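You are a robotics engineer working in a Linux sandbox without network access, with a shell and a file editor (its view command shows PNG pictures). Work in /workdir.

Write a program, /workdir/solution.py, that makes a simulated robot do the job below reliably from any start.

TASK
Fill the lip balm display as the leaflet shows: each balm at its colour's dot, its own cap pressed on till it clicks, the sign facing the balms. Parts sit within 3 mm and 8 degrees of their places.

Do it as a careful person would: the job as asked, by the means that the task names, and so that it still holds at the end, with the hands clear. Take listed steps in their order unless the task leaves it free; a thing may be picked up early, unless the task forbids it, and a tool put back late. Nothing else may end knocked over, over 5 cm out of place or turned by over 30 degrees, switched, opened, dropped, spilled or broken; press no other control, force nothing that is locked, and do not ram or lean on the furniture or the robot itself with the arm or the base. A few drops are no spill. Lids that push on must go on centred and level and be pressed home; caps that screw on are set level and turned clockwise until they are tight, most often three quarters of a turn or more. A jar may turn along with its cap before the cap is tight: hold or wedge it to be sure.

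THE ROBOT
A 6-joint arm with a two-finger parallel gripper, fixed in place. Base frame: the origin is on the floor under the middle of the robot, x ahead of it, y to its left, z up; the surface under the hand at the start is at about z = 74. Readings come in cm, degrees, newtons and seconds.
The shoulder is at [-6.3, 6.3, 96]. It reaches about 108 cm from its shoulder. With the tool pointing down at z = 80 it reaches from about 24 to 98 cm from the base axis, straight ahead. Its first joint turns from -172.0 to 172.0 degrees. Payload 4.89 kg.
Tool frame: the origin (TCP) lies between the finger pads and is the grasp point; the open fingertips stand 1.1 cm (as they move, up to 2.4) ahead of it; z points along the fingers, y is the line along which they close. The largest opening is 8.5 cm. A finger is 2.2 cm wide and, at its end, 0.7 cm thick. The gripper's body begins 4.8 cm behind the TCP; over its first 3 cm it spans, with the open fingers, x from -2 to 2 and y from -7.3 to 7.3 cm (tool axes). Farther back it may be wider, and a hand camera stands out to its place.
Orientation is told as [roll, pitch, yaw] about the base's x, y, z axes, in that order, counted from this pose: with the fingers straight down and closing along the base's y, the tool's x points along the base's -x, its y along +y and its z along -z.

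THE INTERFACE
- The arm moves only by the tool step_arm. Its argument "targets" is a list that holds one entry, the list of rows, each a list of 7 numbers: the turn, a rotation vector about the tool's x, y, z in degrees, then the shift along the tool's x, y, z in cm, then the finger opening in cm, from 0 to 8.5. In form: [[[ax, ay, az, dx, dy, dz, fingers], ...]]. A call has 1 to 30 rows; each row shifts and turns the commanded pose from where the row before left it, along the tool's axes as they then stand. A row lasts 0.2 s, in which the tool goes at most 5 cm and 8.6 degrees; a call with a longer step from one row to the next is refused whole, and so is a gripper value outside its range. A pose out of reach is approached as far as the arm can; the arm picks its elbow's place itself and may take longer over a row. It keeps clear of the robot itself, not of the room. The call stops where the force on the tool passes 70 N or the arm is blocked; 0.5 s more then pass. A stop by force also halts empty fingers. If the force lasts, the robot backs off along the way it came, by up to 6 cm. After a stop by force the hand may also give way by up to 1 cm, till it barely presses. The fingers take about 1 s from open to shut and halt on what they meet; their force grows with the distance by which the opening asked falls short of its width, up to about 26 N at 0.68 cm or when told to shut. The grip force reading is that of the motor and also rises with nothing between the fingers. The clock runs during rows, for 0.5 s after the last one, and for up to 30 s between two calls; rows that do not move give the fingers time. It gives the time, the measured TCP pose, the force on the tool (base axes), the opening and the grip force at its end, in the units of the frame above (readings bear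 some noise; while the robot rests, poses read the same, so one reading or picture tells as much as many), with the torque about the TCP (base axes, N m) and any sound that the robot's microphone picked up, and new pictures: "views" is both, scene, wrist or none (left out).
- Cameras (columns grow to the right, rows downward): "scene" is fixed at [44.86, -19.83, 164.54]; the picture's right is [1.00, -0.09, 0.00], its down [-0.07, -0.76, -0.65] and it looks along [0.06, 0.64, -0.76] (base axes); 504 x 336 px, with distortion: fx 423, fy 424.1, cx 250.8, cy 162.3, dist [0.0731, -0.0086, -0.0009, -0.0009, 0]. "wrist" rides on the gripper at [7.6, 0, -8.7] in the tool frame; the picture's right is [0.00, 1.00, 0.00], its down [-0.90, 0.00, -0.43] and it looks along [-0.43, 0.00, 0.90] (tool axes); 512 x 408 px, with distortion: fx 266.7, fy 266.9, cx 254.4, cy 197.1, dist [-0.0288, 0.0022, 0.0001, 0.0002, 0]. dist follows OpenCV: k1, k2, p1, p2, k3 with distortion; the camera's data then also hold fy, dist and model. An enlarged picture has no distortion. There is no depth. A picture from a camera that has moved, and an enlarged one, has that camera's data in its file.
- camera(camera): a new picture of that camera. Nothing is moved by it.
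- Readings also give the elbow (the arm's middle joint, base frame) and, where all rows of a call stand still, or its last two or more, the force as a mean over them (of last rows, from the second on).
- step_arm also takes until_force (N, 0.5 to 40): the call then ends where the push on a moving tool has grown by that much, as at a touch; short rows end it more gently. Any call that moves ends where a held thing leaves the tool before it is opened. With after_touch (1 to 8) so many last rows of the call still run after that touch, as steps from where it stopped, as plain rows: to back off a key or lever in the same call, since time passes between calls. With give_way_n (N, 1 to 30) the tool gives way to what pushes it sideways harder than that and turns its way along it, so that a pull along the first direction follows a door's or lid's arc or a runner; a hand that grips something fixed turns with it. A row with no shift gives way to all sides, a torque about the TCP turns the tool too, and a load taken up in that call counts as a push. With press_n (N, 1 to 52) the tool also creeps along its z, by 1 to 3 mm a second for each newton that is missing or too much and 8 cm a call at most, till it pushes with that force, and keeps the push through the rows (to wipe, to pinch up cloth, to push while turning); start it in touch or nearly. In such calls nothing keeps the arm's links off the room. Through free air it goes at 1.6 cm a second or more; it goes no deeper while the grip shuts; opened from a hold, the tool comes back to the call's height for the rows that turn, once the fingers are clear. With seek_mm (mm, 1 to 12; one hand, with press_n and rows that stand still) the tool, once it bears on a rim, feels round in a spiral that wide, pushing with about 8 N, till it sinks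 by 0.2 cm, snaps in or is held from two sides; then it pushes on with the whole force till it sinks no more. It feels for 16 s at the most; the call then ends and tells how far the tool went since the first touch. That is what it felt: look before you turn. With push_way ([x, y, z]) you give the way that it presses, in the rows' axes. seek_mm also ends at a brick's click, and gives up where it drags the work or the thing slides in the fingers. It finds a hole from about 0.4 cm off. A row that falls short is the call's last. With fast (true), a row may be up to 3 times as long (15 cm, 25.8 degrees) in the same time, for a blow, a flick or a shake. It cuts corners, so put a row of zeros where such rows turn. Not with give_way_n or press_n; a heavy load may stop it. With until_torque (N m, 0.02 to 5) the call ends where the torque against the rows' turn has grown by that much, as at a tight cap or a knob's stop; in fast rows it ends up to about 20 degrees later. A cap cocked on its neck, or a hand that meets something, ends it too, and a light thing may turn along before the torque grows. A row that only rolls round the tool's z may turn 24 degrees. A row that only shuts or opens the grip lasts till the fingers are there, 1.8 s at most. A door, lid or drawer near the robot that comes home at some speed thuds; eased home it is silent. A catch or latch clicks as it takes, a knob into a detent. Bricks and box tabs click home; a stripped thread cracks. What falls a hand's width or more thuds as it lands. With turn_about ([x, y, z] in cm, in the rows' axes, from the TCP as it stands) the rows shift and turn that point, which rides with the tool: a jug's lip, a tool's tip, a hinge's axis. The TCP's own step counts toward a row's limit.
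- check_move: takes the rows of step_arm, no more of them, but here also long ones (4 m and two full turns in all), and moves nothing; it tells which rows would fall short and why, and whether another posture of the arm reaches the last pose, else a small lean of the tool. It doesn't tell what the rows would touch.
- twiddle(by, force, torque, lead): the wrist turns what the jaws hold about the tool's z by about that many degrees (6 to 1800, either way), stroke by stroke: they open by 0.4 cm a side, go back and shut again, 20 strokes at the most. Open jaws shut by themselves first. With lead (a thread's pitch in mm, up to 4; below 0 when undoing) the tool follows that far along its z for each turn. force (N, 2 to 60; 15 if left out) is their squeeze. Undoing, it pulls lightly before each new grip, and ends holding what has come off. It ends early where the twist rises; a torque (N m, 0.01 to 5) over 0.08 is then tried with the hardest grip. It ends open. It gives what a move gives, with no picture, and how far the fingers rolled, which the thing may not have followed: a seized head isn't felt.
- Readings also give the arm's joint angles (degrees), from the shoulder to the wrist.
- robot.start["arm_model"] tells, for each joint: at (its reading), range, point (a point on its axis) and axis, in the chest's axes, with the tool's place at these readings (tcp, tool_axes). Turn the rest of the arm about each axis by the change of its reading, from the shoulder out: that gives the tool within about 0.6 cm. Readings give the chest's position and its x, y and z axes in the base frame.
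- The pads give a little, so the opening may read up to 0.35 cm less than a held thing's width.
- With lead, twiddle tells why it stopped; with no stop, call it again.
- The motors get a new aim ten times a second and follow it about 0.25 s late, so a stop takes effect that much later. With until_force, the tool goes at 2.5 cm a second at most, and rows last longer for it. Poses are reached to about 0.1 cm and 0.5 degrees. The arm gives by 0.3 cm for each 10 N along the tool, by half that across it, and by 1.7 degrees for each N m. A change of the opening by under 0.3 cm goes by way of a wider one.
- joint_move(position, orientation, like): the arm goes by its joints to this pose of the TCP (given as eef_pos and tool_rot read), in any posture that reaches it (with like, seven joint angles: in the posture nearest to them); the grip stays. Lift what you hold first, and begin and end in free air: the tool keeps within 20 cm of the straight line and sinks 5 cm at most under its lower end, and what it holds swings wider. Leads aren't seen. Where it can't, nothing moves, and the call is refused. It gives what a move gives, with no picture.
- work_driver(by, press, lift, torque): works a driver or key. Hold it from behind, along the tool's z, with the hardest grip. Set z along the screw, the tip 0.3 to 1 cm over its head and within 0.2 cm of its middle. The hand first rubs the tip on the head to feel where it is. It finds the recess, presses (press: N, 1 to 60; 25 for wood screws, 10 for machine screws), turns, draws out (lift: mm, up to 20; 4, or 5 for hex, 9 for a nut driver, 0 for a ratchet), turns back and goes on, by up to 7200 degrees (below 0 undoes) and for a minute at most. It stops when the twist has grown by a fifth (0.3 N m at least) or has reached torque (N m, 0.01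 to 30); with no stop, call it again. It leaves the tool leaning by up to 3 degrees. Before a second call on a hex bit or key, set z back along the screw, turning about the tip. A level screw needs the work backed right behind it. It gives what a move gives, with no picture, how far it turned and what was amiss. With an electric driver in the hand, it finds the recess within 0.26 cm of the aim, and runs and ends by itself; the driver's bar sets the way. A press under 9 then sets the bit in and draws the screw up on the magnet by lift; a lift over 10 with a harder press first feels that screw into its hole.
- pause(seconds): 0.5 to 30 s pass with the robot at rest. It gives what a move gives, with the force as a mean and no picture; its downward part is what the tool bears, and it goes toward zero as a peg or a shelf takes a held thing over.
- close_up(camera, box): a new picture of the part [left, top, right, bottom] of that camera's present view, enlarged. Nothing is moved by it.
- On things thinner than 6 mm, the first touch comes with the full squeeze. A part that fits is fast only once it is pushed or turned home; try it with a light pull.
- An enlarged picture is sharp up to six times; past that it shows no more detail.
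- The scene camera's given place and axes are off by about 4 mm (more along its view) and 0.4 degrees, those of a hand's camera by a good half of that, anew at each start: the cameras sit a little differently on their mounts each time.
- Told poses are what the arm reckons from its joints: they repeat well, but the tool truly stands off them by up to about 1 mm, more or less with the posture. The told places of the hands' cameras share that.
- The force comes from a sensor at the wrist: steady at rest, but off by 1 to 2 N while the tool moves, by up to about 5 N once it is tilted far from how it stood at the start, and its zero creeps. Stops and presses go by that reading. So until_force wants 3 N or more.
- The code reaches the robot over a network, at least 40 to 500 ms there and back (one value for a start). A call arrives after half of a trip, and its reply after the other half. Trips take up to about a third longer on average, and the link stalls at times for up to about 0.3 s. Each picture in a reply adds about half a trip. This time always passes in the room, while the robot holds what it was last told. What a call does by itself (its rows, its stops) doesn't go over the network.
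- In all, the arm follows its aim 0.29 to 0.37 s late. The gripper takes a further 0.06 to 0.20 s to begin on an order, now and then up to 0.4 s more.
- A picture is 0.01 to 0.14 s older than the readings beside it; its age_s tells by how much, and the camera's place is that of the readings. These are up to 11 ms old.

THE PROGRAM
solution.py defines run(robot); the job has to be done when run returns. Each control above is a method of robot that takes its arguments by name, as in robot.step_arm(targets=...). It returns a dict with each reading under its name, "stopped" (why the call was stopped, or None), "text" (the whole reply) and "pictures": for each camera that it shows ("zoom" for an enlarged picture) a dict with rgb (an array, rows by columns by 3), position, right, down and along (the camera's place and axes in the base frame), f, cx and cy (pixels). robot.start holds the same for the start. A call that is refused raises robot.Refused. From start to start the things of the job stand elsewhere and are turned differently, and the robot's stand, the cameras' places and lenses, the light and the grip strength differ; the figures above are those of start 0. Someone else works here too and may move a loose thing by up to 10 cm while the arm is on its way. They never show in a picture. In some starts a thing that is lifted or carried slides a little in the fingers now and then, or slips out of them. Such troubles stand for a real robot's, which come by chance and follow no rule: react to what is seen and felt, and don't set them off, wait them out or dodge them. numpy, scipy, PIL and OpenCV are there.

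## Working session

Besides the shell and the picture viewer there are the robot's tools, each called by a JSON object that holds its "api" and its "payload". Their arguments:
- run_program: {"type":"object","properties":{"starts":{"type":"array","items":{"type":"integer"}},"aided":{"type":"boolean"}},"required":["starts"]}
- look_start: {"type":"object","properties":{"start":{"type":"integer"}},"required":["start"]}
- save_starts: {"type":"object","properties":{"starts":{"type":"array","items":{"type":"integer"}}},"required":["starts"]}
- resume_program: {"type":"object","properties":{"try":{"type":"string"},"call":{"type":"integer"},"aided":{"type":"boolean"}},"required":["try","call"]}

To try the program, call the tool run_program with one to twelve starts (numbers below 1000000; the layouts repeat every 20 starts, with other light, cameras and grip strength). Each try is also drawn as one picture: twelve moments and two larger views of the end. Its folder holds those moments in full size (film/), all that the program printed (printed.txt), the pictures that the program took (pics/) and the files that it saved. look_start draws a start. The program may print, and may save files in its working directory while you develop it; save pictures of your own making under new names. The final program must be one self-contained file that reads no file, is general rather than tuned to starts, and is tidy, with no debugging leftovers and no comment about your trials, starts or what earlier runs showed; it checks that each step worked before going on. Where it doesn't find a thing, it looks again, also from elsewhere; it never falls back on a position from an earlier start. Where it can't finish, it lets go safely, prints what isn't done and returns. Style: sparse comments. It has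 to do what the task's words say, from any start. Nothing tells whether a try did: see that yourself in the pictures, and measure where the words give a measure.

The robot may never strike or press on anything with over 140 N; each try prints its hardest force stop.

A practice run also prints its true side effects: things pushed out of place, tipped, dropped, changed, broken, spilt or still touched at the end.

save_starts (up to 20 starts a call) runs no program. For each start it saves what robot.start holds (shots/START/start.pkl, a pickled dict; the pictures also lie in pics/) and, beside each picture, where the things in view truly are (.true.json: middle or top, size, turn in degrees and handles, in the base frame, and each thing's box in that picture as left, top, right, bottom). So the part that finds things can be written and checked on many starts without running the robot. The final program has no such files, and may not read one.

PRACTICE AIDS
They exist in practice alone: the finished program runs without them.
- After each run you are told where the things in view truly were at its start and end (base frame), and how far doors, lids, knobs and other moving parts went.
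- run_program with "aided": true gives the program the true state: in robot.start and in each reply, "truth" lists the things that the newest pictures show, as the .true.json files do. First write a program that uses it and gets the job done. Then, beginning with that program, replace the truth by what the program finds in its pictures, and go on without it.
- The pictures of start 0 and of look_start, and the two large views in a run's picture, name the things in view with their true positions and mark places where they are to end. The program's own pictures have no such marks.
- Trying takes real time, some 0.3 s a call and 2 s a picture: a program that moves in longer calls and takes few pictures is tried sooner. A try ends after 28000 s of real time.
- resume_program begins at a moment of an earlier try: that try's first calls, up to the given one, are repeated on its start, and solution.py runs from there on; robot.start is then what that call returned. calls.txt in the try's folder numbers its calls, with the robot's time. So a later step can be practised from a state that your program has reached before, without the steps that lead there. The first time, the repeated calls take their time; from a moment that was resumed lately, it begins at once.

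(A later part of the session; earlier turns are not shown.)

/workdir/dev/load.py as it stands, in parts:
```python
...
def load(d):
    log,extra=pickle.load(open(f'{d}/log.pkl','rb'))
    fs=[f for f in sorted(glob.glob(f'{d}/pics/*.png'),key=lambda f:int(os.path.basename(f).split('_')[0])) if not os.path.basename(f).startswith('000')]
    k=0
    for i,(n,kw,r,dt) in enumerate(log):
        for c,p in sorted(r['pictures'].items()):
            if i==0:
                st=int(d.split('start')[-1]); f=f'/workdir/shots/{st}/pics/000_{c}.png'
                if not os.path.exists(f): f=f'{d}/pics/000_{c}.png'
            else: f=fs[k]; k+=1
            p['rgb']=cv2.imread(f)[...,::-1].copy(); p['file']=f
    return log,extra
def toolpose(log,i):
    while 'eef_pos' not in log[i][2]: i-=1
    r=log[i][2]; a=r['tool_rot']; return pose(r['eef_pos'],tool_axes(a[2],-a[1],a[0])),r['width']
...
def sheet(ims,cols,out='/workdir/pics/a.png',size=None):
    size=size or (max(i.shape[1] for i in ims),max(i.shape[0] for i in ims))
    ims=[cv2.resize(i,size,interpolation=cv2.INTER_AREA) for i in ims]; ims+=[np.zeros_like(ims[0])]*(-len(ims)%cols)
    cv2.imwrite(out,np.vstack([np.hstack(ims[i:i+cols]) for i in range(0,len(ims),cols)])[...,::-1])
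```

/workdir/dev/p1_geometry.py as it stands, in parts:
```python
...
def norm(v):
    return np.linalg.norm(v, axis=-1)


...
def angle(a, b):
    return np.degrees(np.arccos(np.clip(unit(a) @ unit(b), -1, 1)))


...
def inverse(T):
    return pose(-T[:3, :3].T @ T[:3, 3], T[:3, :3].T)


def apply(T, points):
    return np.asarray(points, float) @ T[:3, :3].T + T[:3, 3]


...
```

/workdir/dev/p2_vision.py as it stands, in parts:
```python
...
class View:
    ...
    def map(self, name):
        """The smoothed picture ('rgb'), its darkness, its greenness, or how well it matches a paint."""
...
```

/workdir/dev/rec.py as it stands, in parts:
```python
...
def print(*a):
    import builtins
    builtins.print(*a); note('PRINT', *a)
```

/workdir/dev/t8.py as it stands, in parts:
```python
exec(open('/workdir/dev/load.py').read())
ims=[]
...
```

```bash
cd /workdir && grep -v -E ' (block|examined|ends|mat) ' runs/008_start0/notes.txt | cut -c1-170 | sed 's/stopped in row \([0-9]*\): /@\1 /; s/; the commanded pose is now the measured one//' | awk 'NR<=100 || /sign/ {print}' | head -125
```

```text
20 t56 calibrated 6 0.01 [0.19 -0.00 -0.13]
20 t56 height 74.16
20 t56 survey 4 ()
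20 t56 grasp (balm orange) [75.00 -0.00 0.00] 3.20
28 t83 gripped 1.57 [0.79 0.16 -0.47]
29 t83 load 0.55 51 -0.00 [0.01 0.06 -0.01] [-0.01 0.00 1.00] 0.74
34 t95 load 0.82 50 0.00 [0.01 0.05 -0.01] [-0.01 0.00 1.00] 0.60
35 t95 line up 0.09 [0.07 -0.05 0.10]
38 t105 feel None 0.11 [0.30 0.10 -0.60] (-0.01 0.04 0.01)
39 t107 entered [0.20 -0.04 -0.54] (0.04 0.01 0.01)
40 t109 feel @9 the force on the tool changed by as much as was asked; the commanded pose now lies on the row's line, as far along as the tool got 0.43 [-0
41 t111 seated -0.08 [-0.18 0.01 -0.12] ()
45 t116 fitted (balm orange) 0.69 0.96 67 [-0.01 0.02 0.00] [-0.02 0.00 1.00]
45 t116 grasp (balm yellow) [60.00 -0.00 0.00] 3.20
54 t134 gripped 1.61 [0.12 -0.37 -0.38]
55 t134 load 0.82 56 0.00 [0.04 0.06 0.01] [-0.01 0.00 1.00] 0.82
60 t144 load 0.70 57 -0.00 [-0.01 0.07 -0.01] [-0.00 0.00 1.00] 0.68
61 t144 line up 0.36 [0.01 -0.07 0.01]
64 t154 feel None 0.06 [0.10 0.10 -0.80] (0.00 0.00 0.01)
65 t156 entered [0.30 0.12 -0.69] (0.03 0.06 0.01)
66 t159 feel @11 the force on the tool changed by as much as was asked; the commanded pose now lies on the row's line, as far along as the tool got 0.47 [0
67 t161 seated -0.03 [0.32 0.01 0.20] ()
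71 t166 fitted (balm yellow) 0.77 0.99 68 [0.00 0.04 0.00] [-0.01 0.00 1.00]
71 t166 grasp (balm green) [60.00 -0.00 0.00] 3.20
80 t183 gripped 1.57 [0.18 -0.03 -0.21]
81 t183 load 0.56 62 -0.01 [0.06 0.09 -0.02] [-0.00 0.00 1.00] 0.68
86 t192 load 0.50 58 -0.00 [0.04 0.09 -0.02] [-0.01 0.00 1.00] 0.56
87 t192 line up 0.85 [-0.08 0.02 -0.01]
90 t202 feel None 0.15 [0.10 -0.20 -0.70] (0.05 0.00 0.01)
91 t204 entered [-0.22 -0.17 -0.89] (0.06 -0.04 0.01)
92 t207 feel @10 the force on the tool changed by as much as was asked; the commanded pose now lies on the row's line, as far along as the tool got 0.48 [-
93 t208 seated -0.03 [0.04 -0.03 -0.02] ()
97 t214 fitted (balm green) 0.70 0.96 68 [-0.00 0.02 0.00] [-0.01 0.00 1.00]
97 t214 grasp (balm blue) [60.00 -0.00 0.00] 3.20
106 t231 gripped 1.57 [0.22 -0.28 -0.58]
107 t231 load 0.58 57 -0.00 [0.01 0.02 0.01] [-0.01 0.00 1.00] 0.82
112 t241 load 0.44 55 -0.00 [-0.02 0.04 -0.01] [-0.00 0.00 1.00] 0.62
113 t241 line up 0.05 [0.05 -0.02 0.07]
116 t251 feel None 0.07 [0.10 -0.30 -0.40] (0.06 0.01 0.01)
117 t252 entered [0.24 -0.22 -0.35] (0.05 0.02 0.01)
118 t256 feel @12 the force on the tool changed by as much as was asked; the commanded pose now lies on the row's line, as far along as the tool got 0.45 [
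119 t257 seated -0.05 [0.25 -0.26 0.24] ()
123 t263 fitted (balm blue) 0.73 0.90 67 [-0.00 -0.01 -0.00] [-0.01 0.01 1.00]
123 t263 grasp (balm purple) [75.00 -0.00 0.00] 3.20
131 t279 gripped 1.61 [-0.24 -0.62 -0.32]
132 t279 load 0.62 61 -0.00 [0.02 0.07 -0.01] [-0.00 0.00 1.00] 0.79
137 t290 load 0.64 59 -0.00 [-0.02 0.05 -0.02] [-0.00 0.00 1.00] 0.63
138 t290 line up 0.10 [-0.05 -0.07 0.07]
141 t299 feel None 0.06 [-0.60 -0.30 -1.20] (0.06 -0.09 0.02)
142 t301 entered [-0.26 0.09 -1.09] (0.03 -0.05 0.01)
143 t305 feel None 0.20 [-0.50 0.00 2.80] (-0.01 -0.03 0.00)
144 t306 seated -0.32 [-0.28 -0.06 2.75] ()
148 t312 fitted (balm purple) 0.76 0.82 67 [-0.00 0.00 0.00] [-0.01 0.01 1.00]
156 t328 grasp (balm red) [135.69 15.00 0.00] 3.20
163 t341 gripped 1.57 [0.70 -0.15 -1.19]
164 t341 load 0.92 36 -0.00 [-0.01 0.00 0.01] [-0.00 -0.00 1.00] 0.76
168 t353 rest [90.00 15.64 0.00]
169 t353 load 1.00 36 -0.00 [-0.00 0.05 0.01] [0.00 -0.00 1.00] 0.86
171 t360 feel @17 the force on the tool changed by as much as was asked; the commanded pose now lies on the row's line, as far along as the tool got 0.57 [
180 t374 grasp (balm red) [-90.15 30.00 0.00] 3.20
188 t393 gripped 1.57 [-0.12 -0.44 0.43]
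189 t393 load 0.74 50 -0.00 [0.05 -0.02 0.04] [-0.00 -0.00 1.00] 0.67
193 t409 PRINT red balm: @9 the held thing left the tool
202 t425 survey 4 ()
209 t446 grasp (balm red) [58.76 45.00 0.00] 3.20
218 t465 gripped 1.57 [-0.56 -0.28 -1.15]
219 t465 load 0.83 82 -0.00 [-0.01 0.07 0.01] [0.00 0.00 1.00] 0.60
223 t478 rest [90.00 -44.72 0.00]
224 t478 load 0.87 78 -0.00 [-0.13 0.04 0.04] [0.03 0.00 1.00] 0.44
226 t485 feel @17 the force on the tool changed by as much as was asked; the commanded pose now lies on the row's line, as far along as the tool got 0.54 [
229 t491 grasp (balm red) [75.00 -0.00 0.00] 3.20
237 t506 gripped 1.61 [-0.25 -0.16 -0.67]
238 t506 load 0.44 72 -0.01 [0.05 0.09 -0.04] [-0.00 0.00 1.00] 0.80
243 t517 load 0.75 72 -0.01 [-0.04 0.10 -0.06] [0.00 0.00 1.00] 0.66
244 t517 line up 0.60 [0.10 -0.17 0.02]
247 t527 feel None 0.14 [-0.50 -0.10 -0.80] (0.03 -0.05 0.02)
248 t529 entered [-0.30 -0.09 -0.65] (0.03 -0.01 0.03)
249 t531 feel @8 the force on the tool changed by as much as was asked; the commanded pose now lies on the row's line, as far along as the tool got 0.53 [0
250 t533 seated 0.02 [0.27 -0.22 -0.18] ()
254 t538 fitted (balm red) 0.77 0.99 70 [0.02 0.02 0.01] [-0.00 -0.02 1.00]
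254 t538 grasp (cap red) [30.00 -0.00 0.00] 3.30
263 t556 gripped 1.68 [0.03 0.17 -0.44]
264 t556 load 0.92 25 0.00 [-0.03 0.06 -0.01] [0.00 0.00 1.00] 0.85
269 t565 load 0.88 25 0.00 [-0.02 0.08 0.00] [0.00 0.00 1.00] 0.79
271 t565 fitted (balm red) 0.77 0.97 70 [0.02 0.03 0.00] [-0.01 -0.03 1.00]
271 t565 line up 0.32 [0.06 -0.11 0.10]
274 t575 feel None 0.16 [-0.70 0.50 0.00] (-0.05 -0.08 0.01)
275 t576 entered [-0.48 0.51 -0.22] (-0.07 -0.05 0.01)
276 t581 feel @17 the force on the tool changed by as much as was asked; the commanded pose now lies on the row's line, as far along as the tool got 1.26 [
277 t582 seated -0.04 [0.71 0.22 1.82] (snap)
281 t588 fitted (cap red) 0.84 0.93 44 [0.00 -0.02 0.04] [0.01 0.01 1.00]
281 t588 grasp (cap yellow) [30.00 -0.00 0.00] 3.30
289 t604 gripped 1.71 [-0.32 0.30 -1.10]
290 t604 load 0.92 26 0.00 [0.00 0.06 0.00] [0.00 0.00 1.00] 0.86
295 t614 load 0.89 27 0.00 [0.05 0.07 0.03] [0.00 0.00 1.00] 0.81
297 t614 fitted (balm yellow) 0.73 0.97 67 [0.01 0.06 0.00] [-0.01 -0.01 1.00]
297 t614 line up 0.86 [0.19 -0.09 0.16]
300 t624 feel None 0.23 [-0.40 0.30 -0.70] (-0.02 -0.06 -0.01)
301 t625 entered [-0.36 0.23 -0.74] (-0.01 -0.05 -0.01)
302 t630 feel @18 the force on the tool changed by as much as was asked; the commanded pose now lies on the row's line, as far along as the tool got 1.17 [
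443 t901 sign 2 1.00 410 0.98 [78.45 37.95 79.77]
443 t901 grasp (sign None) [-45.12 -0.06 0.13] 2.00
465 t952 PRINT sign: the sign does not go home
480 t976 PRINT sign: the sign does not go home
498 t1005 PRINT sign: the sign does not go home
510 t1027 PRINT sign: the sign does not go home
522 t1049 PRINT sign: the sign does not go home
534 t1072 PRINT sign: the sign does not go home
546 t1094 PRINT sign: the sign does not go home
558 t1117 PRINT sign: the sign does not go home
560 t1121 PRINT not done: sign
```

```bash
cd /workdir && cat > dev/n.sh <<'EOF'
# usage: n.sh run from to [exclude-regex]
awk -v a=$2 -v b=$3 '$1>=a && $1<=b' runs/$1/notes.txt | grep -v -E " (${4:-zzz}) " | sed 's/stopped in row \([0-9]*\): /@\1 /; s/; the commanded pose is now the measured one//; s/the force on the tool changed by as much as was asked; the commanded pose now lies on the row.s line, as far along as the tool got/touch/' | cut -c1-170
EOF
sh dev/n.sh 008_start0 443 482; sh dev/n.sh 008_start4 340 400;  sh dev/n.sh 008_start11 485 500; grep -h seated runs/008_start*/notes.txt | awk '{printf "%s/%s%s ", $4,$7,$8}'; cat > dev/show.py <<'EOF'
exec(open('/workdir/dev/load.py').read())
# show.py run cols idx...
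log,ex=load('runs/'+sys.argv[1]); ims=[]
for i in map(int,sys.argv[3:]):
    while not log[i][2]['pictures']: i+=1
    im=list(log[i][2]['pictures'].values())[0]['rgb'].copy(); cv2.putText(im,str(i),(5,20),0,.7,(0,255,255),2); ims.append(im)
sheet(ims,int(sys.argv[2]),size=(512,408))
EOF
python3 dev/show.py 008_start0 4 444 451 453 467 29 34 264 269
```

```text
443 t901 sign 2 1.00 410 0.98 [78.45 37.95 79.77]
443 t901 grasp (sign None) [-45.12 -0.06 0.13] 2.00
450 t917 gripped 0.38 [-0.56 -0.25 -0.47]
457 t933 block 0.90 113 [0.01 -0.02 -0.03]
457 t933 line up 0.31 [-0.01 0.01 0.04]
460 t943 feel None 0.08 [-1.70 -2.90 4.20] (0.32 -0.18 0.01)
461 t944 entered [-2.00 -1.73 3.40] (0.23 -0.26 -0.01)
462 t946 feel @4 touch 1.14 [-1.00 -0.40 0.00] (0.07 -0.12 -0.01)
463 t948 seated 0.64 [-0.39 -0.11 0.07] ()
465 t952 PRINT sign: the sign does not go home
469 t956 block 0.94 109 [0.00 0.02 -0.00]
469 t956 line up 0.53 [0.10 0.05 -0.02]
472 t958 block 0.95 112 [0.01 -0.02 -0.01]
472 t958 line up 0.37 [0.06 -0.04 0.05]
475 t968 feel None 0.06 [-1.10 -0.10 2.70] (-0.04 -0.07 0.00)
476 t970 entered [-1.17 -0.02 2.42] (-0.02 -0.09 0.00)
477 t971 feel @4 touch 1.15 [-0.70 0.20 -0.20] (0.05 -0.12 0.00)
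478 t973 seated 0.65 [-0.69 0.23 -0.24] ()
480 t976 PRINT sign: the sign does not go home
346 t593 gripped 0.40 [-0.58 0.71 1.25]
353 t602 block 0.95 132 [-0.08 -0.03 0.04]
353 t602 line up 0.43 [-0.01 -0.02 0.04]
356 t610 feel None 0.09 [0.20 0.80 0.00] (-0.08 -0.01 0.06)
357 t611 entered [0.12 0.76 0.11] (-0.09 -0.03 0.05)
358 t614 feel @11 touch 0.48 [-0.60 -0.30 1.30] (0.06 -0.17 0.07)
359 t615 seated -0.02 [-0.71 -0.40 0.90] ()
366 t627 sign 2 0.99 288 1.00 [51.43 41.39 80.96]
366 t627 sign off [0.00 -0.01 0.02] [0.00 -0.01 1.00]
367 t628 PRINT done
367 t628 PRINT WALL 834 s, calls 368 (768 s), pictures 84 (90 s)
486 t834 sign 2 1.00 396 1.00 [85.62 30.79 79.69]
486 t834 grasp (sign None) [-44.81 0.18 -0.07] 2.00
493 t847 gripped 0.41 [1.54 0.96 3.00]
495 t849 PRINT WALL 1105 s, calls 496 (1015 s), pictures 112 (115 s)
-0.08/-0.12]() -0.03/0.20]() -0.03/-0.02]() -0.05/0.24]() -0.32/2.75]() 0.02/-0.18]() -0.04/1.82](snap) -0.13/1.75](snap) 0.49/2.12](snap) -0.11/3.89](snap) -0.44/2.60](snap) -0.03/-0.68](snap) 0.64/0.07]() 0.65/-0.24]() 0.77/0.12]() 0.66/0.50]() 0.66/0.01]() 0.57/-0.30]() 0.69/-0.36]() 0.67/-0.57]() 0.03/2.15]() -0.08/1.24]() -0.12/1.97]() -0.02/1.33]() 0.30/2.25]() 0.13/2.07]() 0.02/4.02](snap) -0.28/4.03](snap) -0.03/3.93](snap) -0.11/2.69](snap) -0.09/4.14](snap) -0.09/4.22](snap) 0.06/0.42]() -0.03/0.12]() -0.01/0.87]() 0.09/0.09]() 0.03/-0.53]() -0.03/0.11]() -0.18/1.11](snap) -0.07/0.75](snap) -0.04/1.73](snap) -0.14/1.71](snap) -0.06/2.12](snap) -0.21/1.53](snap) -0.02/0.90]() 
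```

View /workdir/pics/a.png

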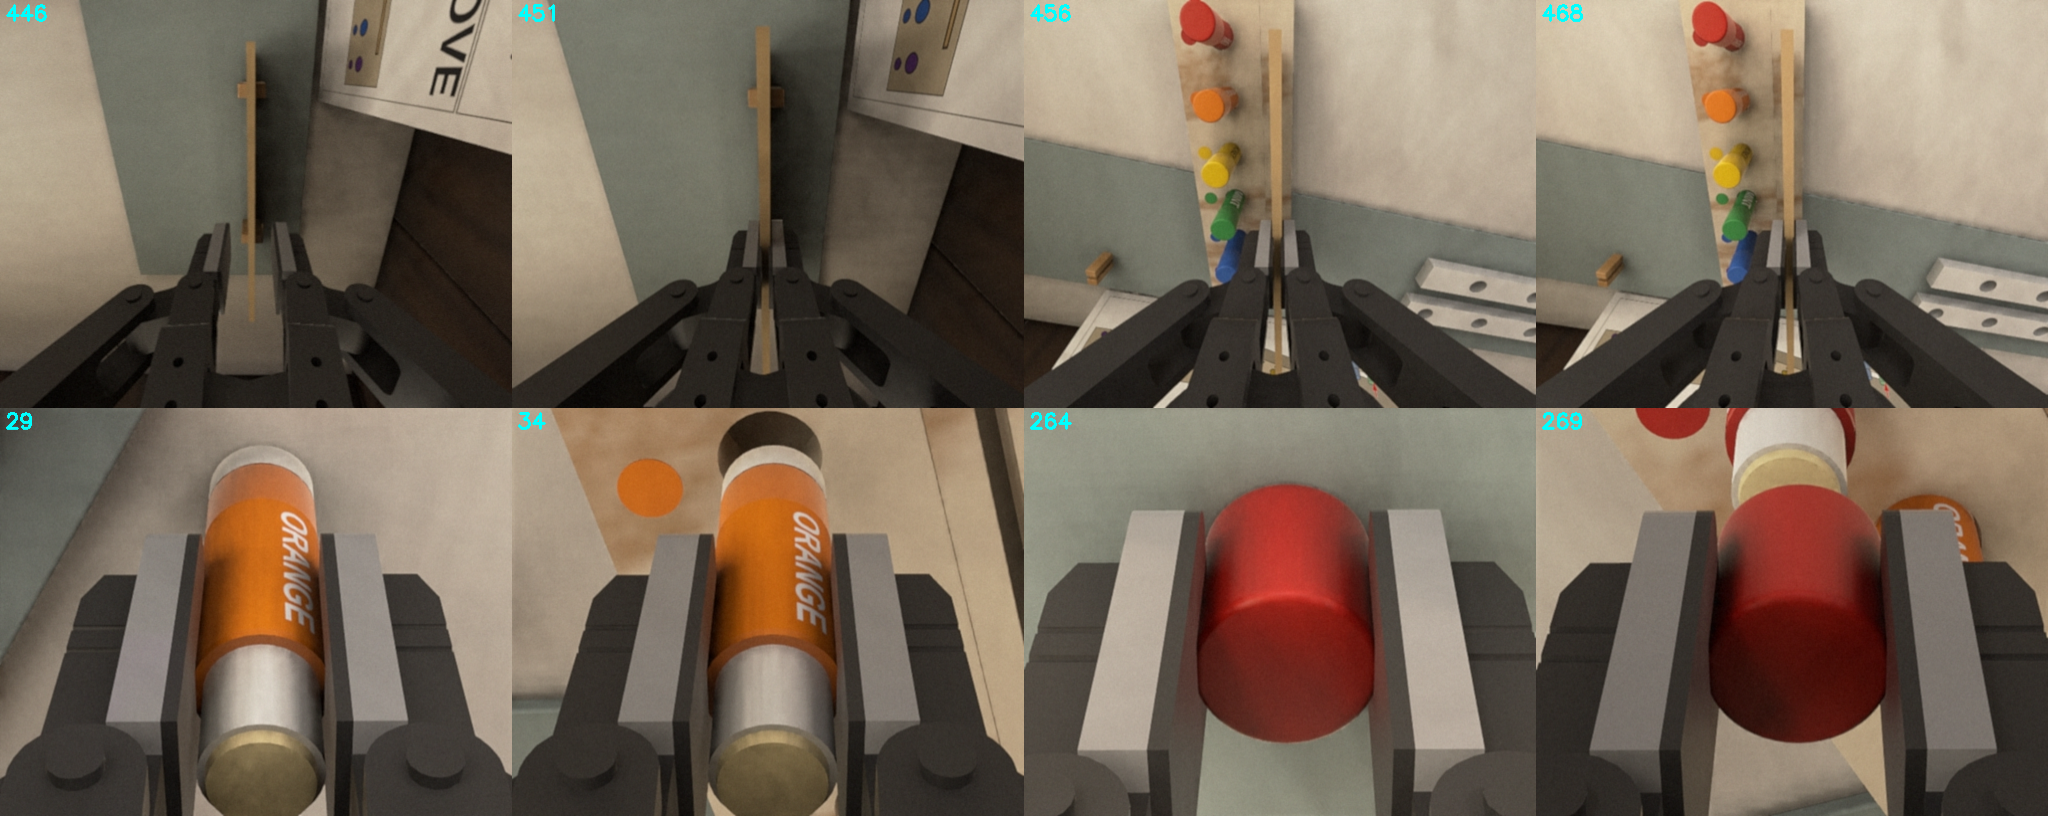

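```bash
cd /workdir && cat > dev/slides.py <<'EOF'
exec(open('/workdir/dev/load.py').read())
# true pose of the held thing in the tool frame, at each picture
for d in sys.argv[1:]:
    log,ex=pickle.load(open(f'runs/{d}/log.pkl','rb')); print(d); last=None; line=''
    for i,(n,kw,r,dt) in enumerate(log):
        if 'held thing' in str(r.get('stopped')): 
            T,w=toolpose(log,i); line+=' DROP@%d z%.0f'%(i,T[2,3])
        if not r.get('truth') or not r['pictures']: continue
        T,w=toolpose(log,i)
        if w>2.1 or w<.2: 
            if last: print(line)
            last=None; line=''; continue
        c=[(norm(middle:=apply(inverse(T),t['centre'])),t,middle) for t in r['truth'] if ('sign' in t['name'])==(w<1) and 'block' not in t['name']]
        if not c: continue
        _,t,m=min(c,key=lambda c:c[0])
        s=' %d:(%.1f %.1f %.1f t%d/%.0f)'%(i,*m,t['tilt'],angle(T[:3,2],-Z))
        if last is None: line=t['name'][:14]+s; last=m
        elif norm(m-last)>.17: line+=s+'*'; last=m
EOF
python3 dev/slides.py 008_start0 008_start11 008_start4 | grep -E 'start|\*|DROP'; python3 - <<'EOF'
import pickle
log,_=pickle.load(open('/workdir/runs/008_start0/log.pkl','rb'))
for i in (191,192,193): print(log[i][0],len(log[i][1].get('targets',[[]])[0]),log[i][2]['text'][:420].replace('\n',' | '))
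EOF
```

```text
008_start0
step_arm 7 t: 399.8 | eef_pos: [17.99, 69.13, 86.76] | tool_rot: [-0.3, -30.2, -90.0] | force: [0.1, 0.0, 0.0] | wrist_torque: [0.01, 0.03, -0.02] | width: 1.57 | gripper_force: 25.4 | joint angles: [72.2, 53.5, 0.0, 49.4, 73.8, 98.6, 164.4] | elbow: [15.81, 32.73, 121.29] | joints allow a turn about the tool's z of: [10.0, -340.0] | chest position: [0.0, 0.0, 96.02] | chest axes: [[1.0, 0.0, 0.0], [0.0, 1.0, 0.0], [0.0, 0.0, 1.0]]
step_arm 30 t: 406.8 | eef_pos: [17.16, 69.08, 87.83] | tool_rot: [0.0, 21.7, 47.3] | force: [0.6, -0.8, -0.7] | wrist_torque: [0.08, 0.12, -0.07] | width: 1.57 | gripper_force: 25.7 | joint angles: [67.2, 44.7, 0.0, 63.8, 88.0, 82.7, 18.6] | elbow: [16.9, 27.79, 126.2] | joints allow a turn about the tool's z of: [150.0, -190.0] | chest position: [0.0, 0.0, 96.02] | chest axes: [[1.0, 0.0, 0.0], [0.0, 1.0, 0.0], [0.0, 0.0, 1.0]]
step_arm 23 t: 409.4 | eef_pos: [16.92, 69.1, 87.99] | tool_rot: [0.7, 33.5, 80.8] | force: [-1.4, 0.0, 0.0] | wrist_torque: [0.04, -0.13, 0.06] | width: 0.0 | gripper_force: 20.7 | joint angles: [71.5, 55.8, 0.0, 43.3, 65.8, 94.5, -7.8] | elbow: [16.5, 33.6, 119.91] | joints allow a turn about the tool's z of: [180.0, -160.0] | chest position: [-0.03, 0.05, 96.02] | chest axes: [[1.0, 0.0003, 0.0003], [-0.0003, 1.0, -0.0005], [-0.0003, 0.0005, 1.0]]Traceback (most recent call last):
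  File "/workdir/dev/slides.py", line 11, in <module>
    if last: print(line)
       ^^^^
ValueError: The truth value of an array with more than one element is ambiguous. Use a.any() or a.all()
```

View /workdir/runs/008_start4/film.png

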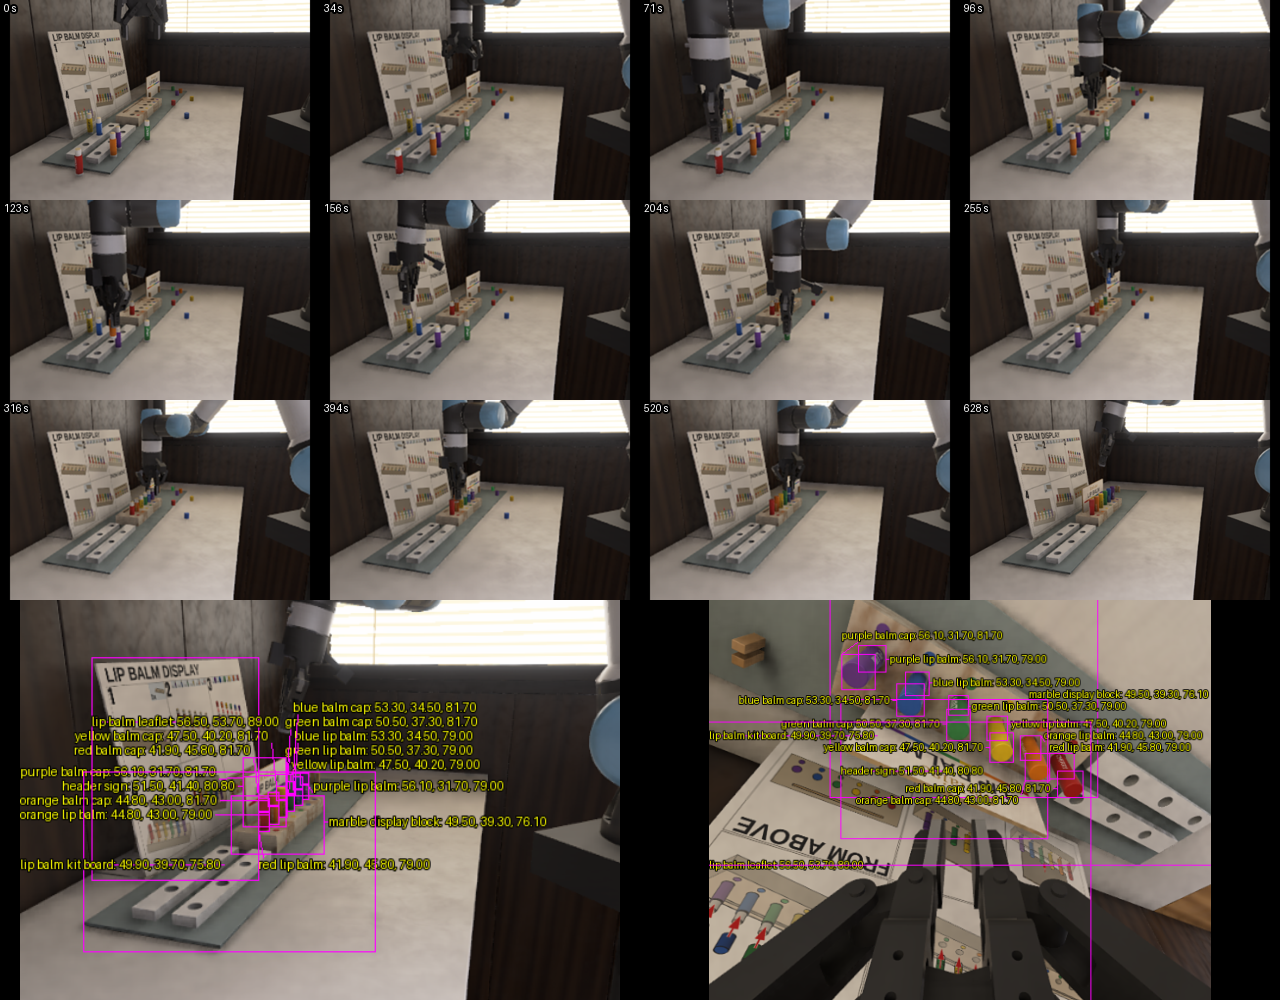

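```bash
cd /workdir && sed -i 's/if last: print(line)/if last is not None: print(line)/; s/^        elif norm(m-last)>.17: line+=s+.\*.; last=m/        elif norm(m-last)>.17: line+=s+"*"; last=m\n    print(line)/' dev/slides.py && python3 dev/slides.py 008_start0 008_start11 008_start4 | grep -E 'start|\*|DROP'; sh dev/n.sh 008_start0 303 443 'block|examined|ends|grasp|gripped|entered' | grep -B7 -A1 -E 'seated (0.49|-0.44)'; sh dev/n.sh 008_start11 0 500 'block|examined|ends|grasp|gripped|entered' | grep -B5 -A1 -E 'seated (0.30|-0.28)'; sh dev/n.sh 008_start11 0 500 'block|gripped' | grep -B22 -A3 'same twice'
```

```text
008_start0
red lip balm 189:(-0.2 0.0 2.4 t90/30) DROP@193 z88
green balm cap 317:(-0.1 -0.0 2.1 t0/0) 322:(-0.1 -0.1 2.9 t3/3)*
purple balm ca 446:(21.6 -5.3 7.7 t2/0) 451:(-0.2 -0.0 5.1 t0/0)* 456:(-0.1 0.0 5.7 t2/3)*
008_start11
red lip balm 164:(-0.2 0.0 2.4 t90/45) DROP@167 z89
green lip balm 239:(-0.0 0.0 2.2 t0/0) 244:(-0.1 0.0 2.5 t1/1)*
orange balm ca 316:(0.2 0.0 1.8 t0/0) 321:(0.2 0.0 1.6 t2/2)*
purple balm ca 489:(24.5 -11.5 7.7 t3/0) 494:(0.2 -0.0 5.1 t0/0)*
008_start4
purple balm ca 342:(16.3 -5.3 8.0 t0/0) 347:(-0.1 0.0 5.1 t0/0)* 364:(3.8 -0.2 12.2 t0/15)*
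307 t637 fitted (cap yellow) 0.81 0.95 39 [-0.04 -0.13 0.04] [-0.00 -0.00 1.00]
317 t656 load 0.81 27 0.00 [-0.03 0.07 0.00] [0.00 0.00 1.00] 0.85
322 t667 load 0.46 26 0.00 [-0.30 0.04 -0.08] [-0.01 0.00 1.00] 0.68
324 t667 fitted (balm green) 0.69 0.97 66 [0.00 0.03 0.00] [-0.02 0.01 1.00]
324 t667 line up 0.85 [0.38 0.15 0.20]
327 t677 feel None 0.08 [0.10 0.50 3.80] (0.07 -0.11 0.01)
329 t682 feel @14 touch 1.79 [0.20 0.20 1.20] (0.03 -0.14 0.01)
330 t684 seated 0.49 [0.19 0.39 2.12] (snap)
334 t689 fitted (cap green) 0.77 0.84 44 [-0.01 0.00 0.02] [-0.00 0.00 1.00]
--
360 t738 fitted (cap blue) 0.79 0.78 46 [-0.01 -0.08 0.04] [-0.00 -0.00 1.00]
369 t755 load 0.75 24 0.00 [-0.04 0.06 0.00] [0.00 0.00 1.00] 0.67
374 t764 load 0.79 24 0.00 [-0.02 0.07 0.01] [0.00 0.00 1.00] 0.73
376 t764 fitted (balm purple) 0.78 0.82 66 [-0.01 -0.00 -0.00] [-0.02 0.01 1.00]
376 t764 line up 0.39 [0.18 0.04 0.20]
379 t774 feel None 0.33 [-0.40 0.40 -0.70] (-0.01 -0.07 0.00)
381 t781 feel @24 touch 0.87 [-0.60 0.60 2.30] (0.07 -0.10 0.00)
382 t783 seated -0.44 [-0.99 -0.02 2.60] (snap)
386 t788 fitted (cap purple) 0.83 0.86 51 [-0.02 -0.03 0.04] [-0.00 -0.01 1.00]
239 t432 load 0.59 49 -0.00 [0.02 -0.04 -0.01] [-0.01 -0.00 1.00] 0.80
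244 t440 load 0.46 50 0.00 [-0.03 -0.00 -0.04] [-0.02 -0.00 1.00] 0.67
245 t440 line up 1.02 [-0.08 0.03 0.17]
248 t448 feel None 0.06 [0.30 -0.30 1.80] (0.06 0.08 0.02)
250 t452 feel @7 touch 0.80 [1.50 -1.30 2.50] (0.22 0.21 0.00)
251 t453 seated 0.30 [1.42 -1.03 2.25] ()
255 t458 fitted (balm green) 0.71 0.54 68 [0.00 0.00 0.00] [0.01 -0.02 1.00]
--
321 t566 load 1.00 24 0.01 [0.05 -0.04 0.07] [0.01 -0.00 1.00] 0.76
323 t566 fitted (balm orange) 0.68 0.97 69 [-0.04 0.04 0.00] [-0.01 -0.00 1.00]
323 t566 line up 1.23 [-0.04 -0.04 0.10]
326 t573 feel None 0.31 [0.20 -0.70 2.00] (0.11 0.06 0.01)
328 t579 feel @19 touch 1.02 [0.90 -0.40 3.00] (0.05 0.17 0.01)
329 t580 seated -0.28 [1.14 0.22 4.03] (snap)
333 t585 fitted (cap orange) 0.66 0.60 53 [0.03 -0.13 0.01] [-0.00 -0.00 1.00]
402 t694 line up 0.23 [0.07 0.00 0.06]
405 t701 feel None 0.13 [0.80 0.30 2.40] (-0.04 0.15 0.02)
406 t702 entered [0.75 0.22 2.28] (-0.06 0.11 0.01)
407 t706 feel @18 touch 1.21 [0.70 -1.10 4.40] (0.06 0.29 0.03)
408 t708 seated -0.09 [0.53 -0.52 4.14] (snap)
412 t713 fitted (cap purple) 0.83 0.68 59 [0.06 -0.01 0.07] [0.00 0.01 1.00]
415 t717 ends (0.03) (-0.51)
415 t717 examined (cap yellow) [72.62 23.57 74.88] [-0.73 -0.69 -0.00]
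419 t723 ends (0.05 None) (0.55 0.05)
419 t723 examined (cap yellow) [72.62 23.56 74.93] [-0.73 -0.68 0.04]
419 t723 grasp (cap yellow) [42.95 45.00 0.00] 3.30
424 t731 ends (0.06) (0.62)
424 t731 examined (cap yellow) [72.43 23.37 75.03] [-0.00 -0.00 1.00]
424 t731 grasp (cap yellow) [15.00 -0.00 0.00] 3.30
428 t737 ends (0.03) (0.34)
428 t737 examined (cap yellow) [72.65 23.59 74.89] [-0.73 -0.69 0.00]
428 t737 grasp (cap yellow) [43.40 45.00 0.00] 3.30
432 t743 ends (0.05) (0.61)
432 t743 examined (cap yellow) [72.45 23.39 75.03] [-0.00 0.00 1.00]
432 t743 grasp (cap yellow) [15.00 -0.00 0.00] 3.30
436 t748 ends (0.03) (-0.34)
436 t748 examined (cap yellow) [72.62 23.57 74.89] [-0.73 -0.69 -0.00]
436 t748 PRINT yellow cap: the yellow cap does not look the same twice
437 t750 grasp (cap yellow) [43.37 45.00 -0.00] 3.30
440 t754 ends (0.05) (0.79)
440 t754 examined (cap yellow) [72.63 23.55 74.90] [-0.73 -0.68 0.00]
```

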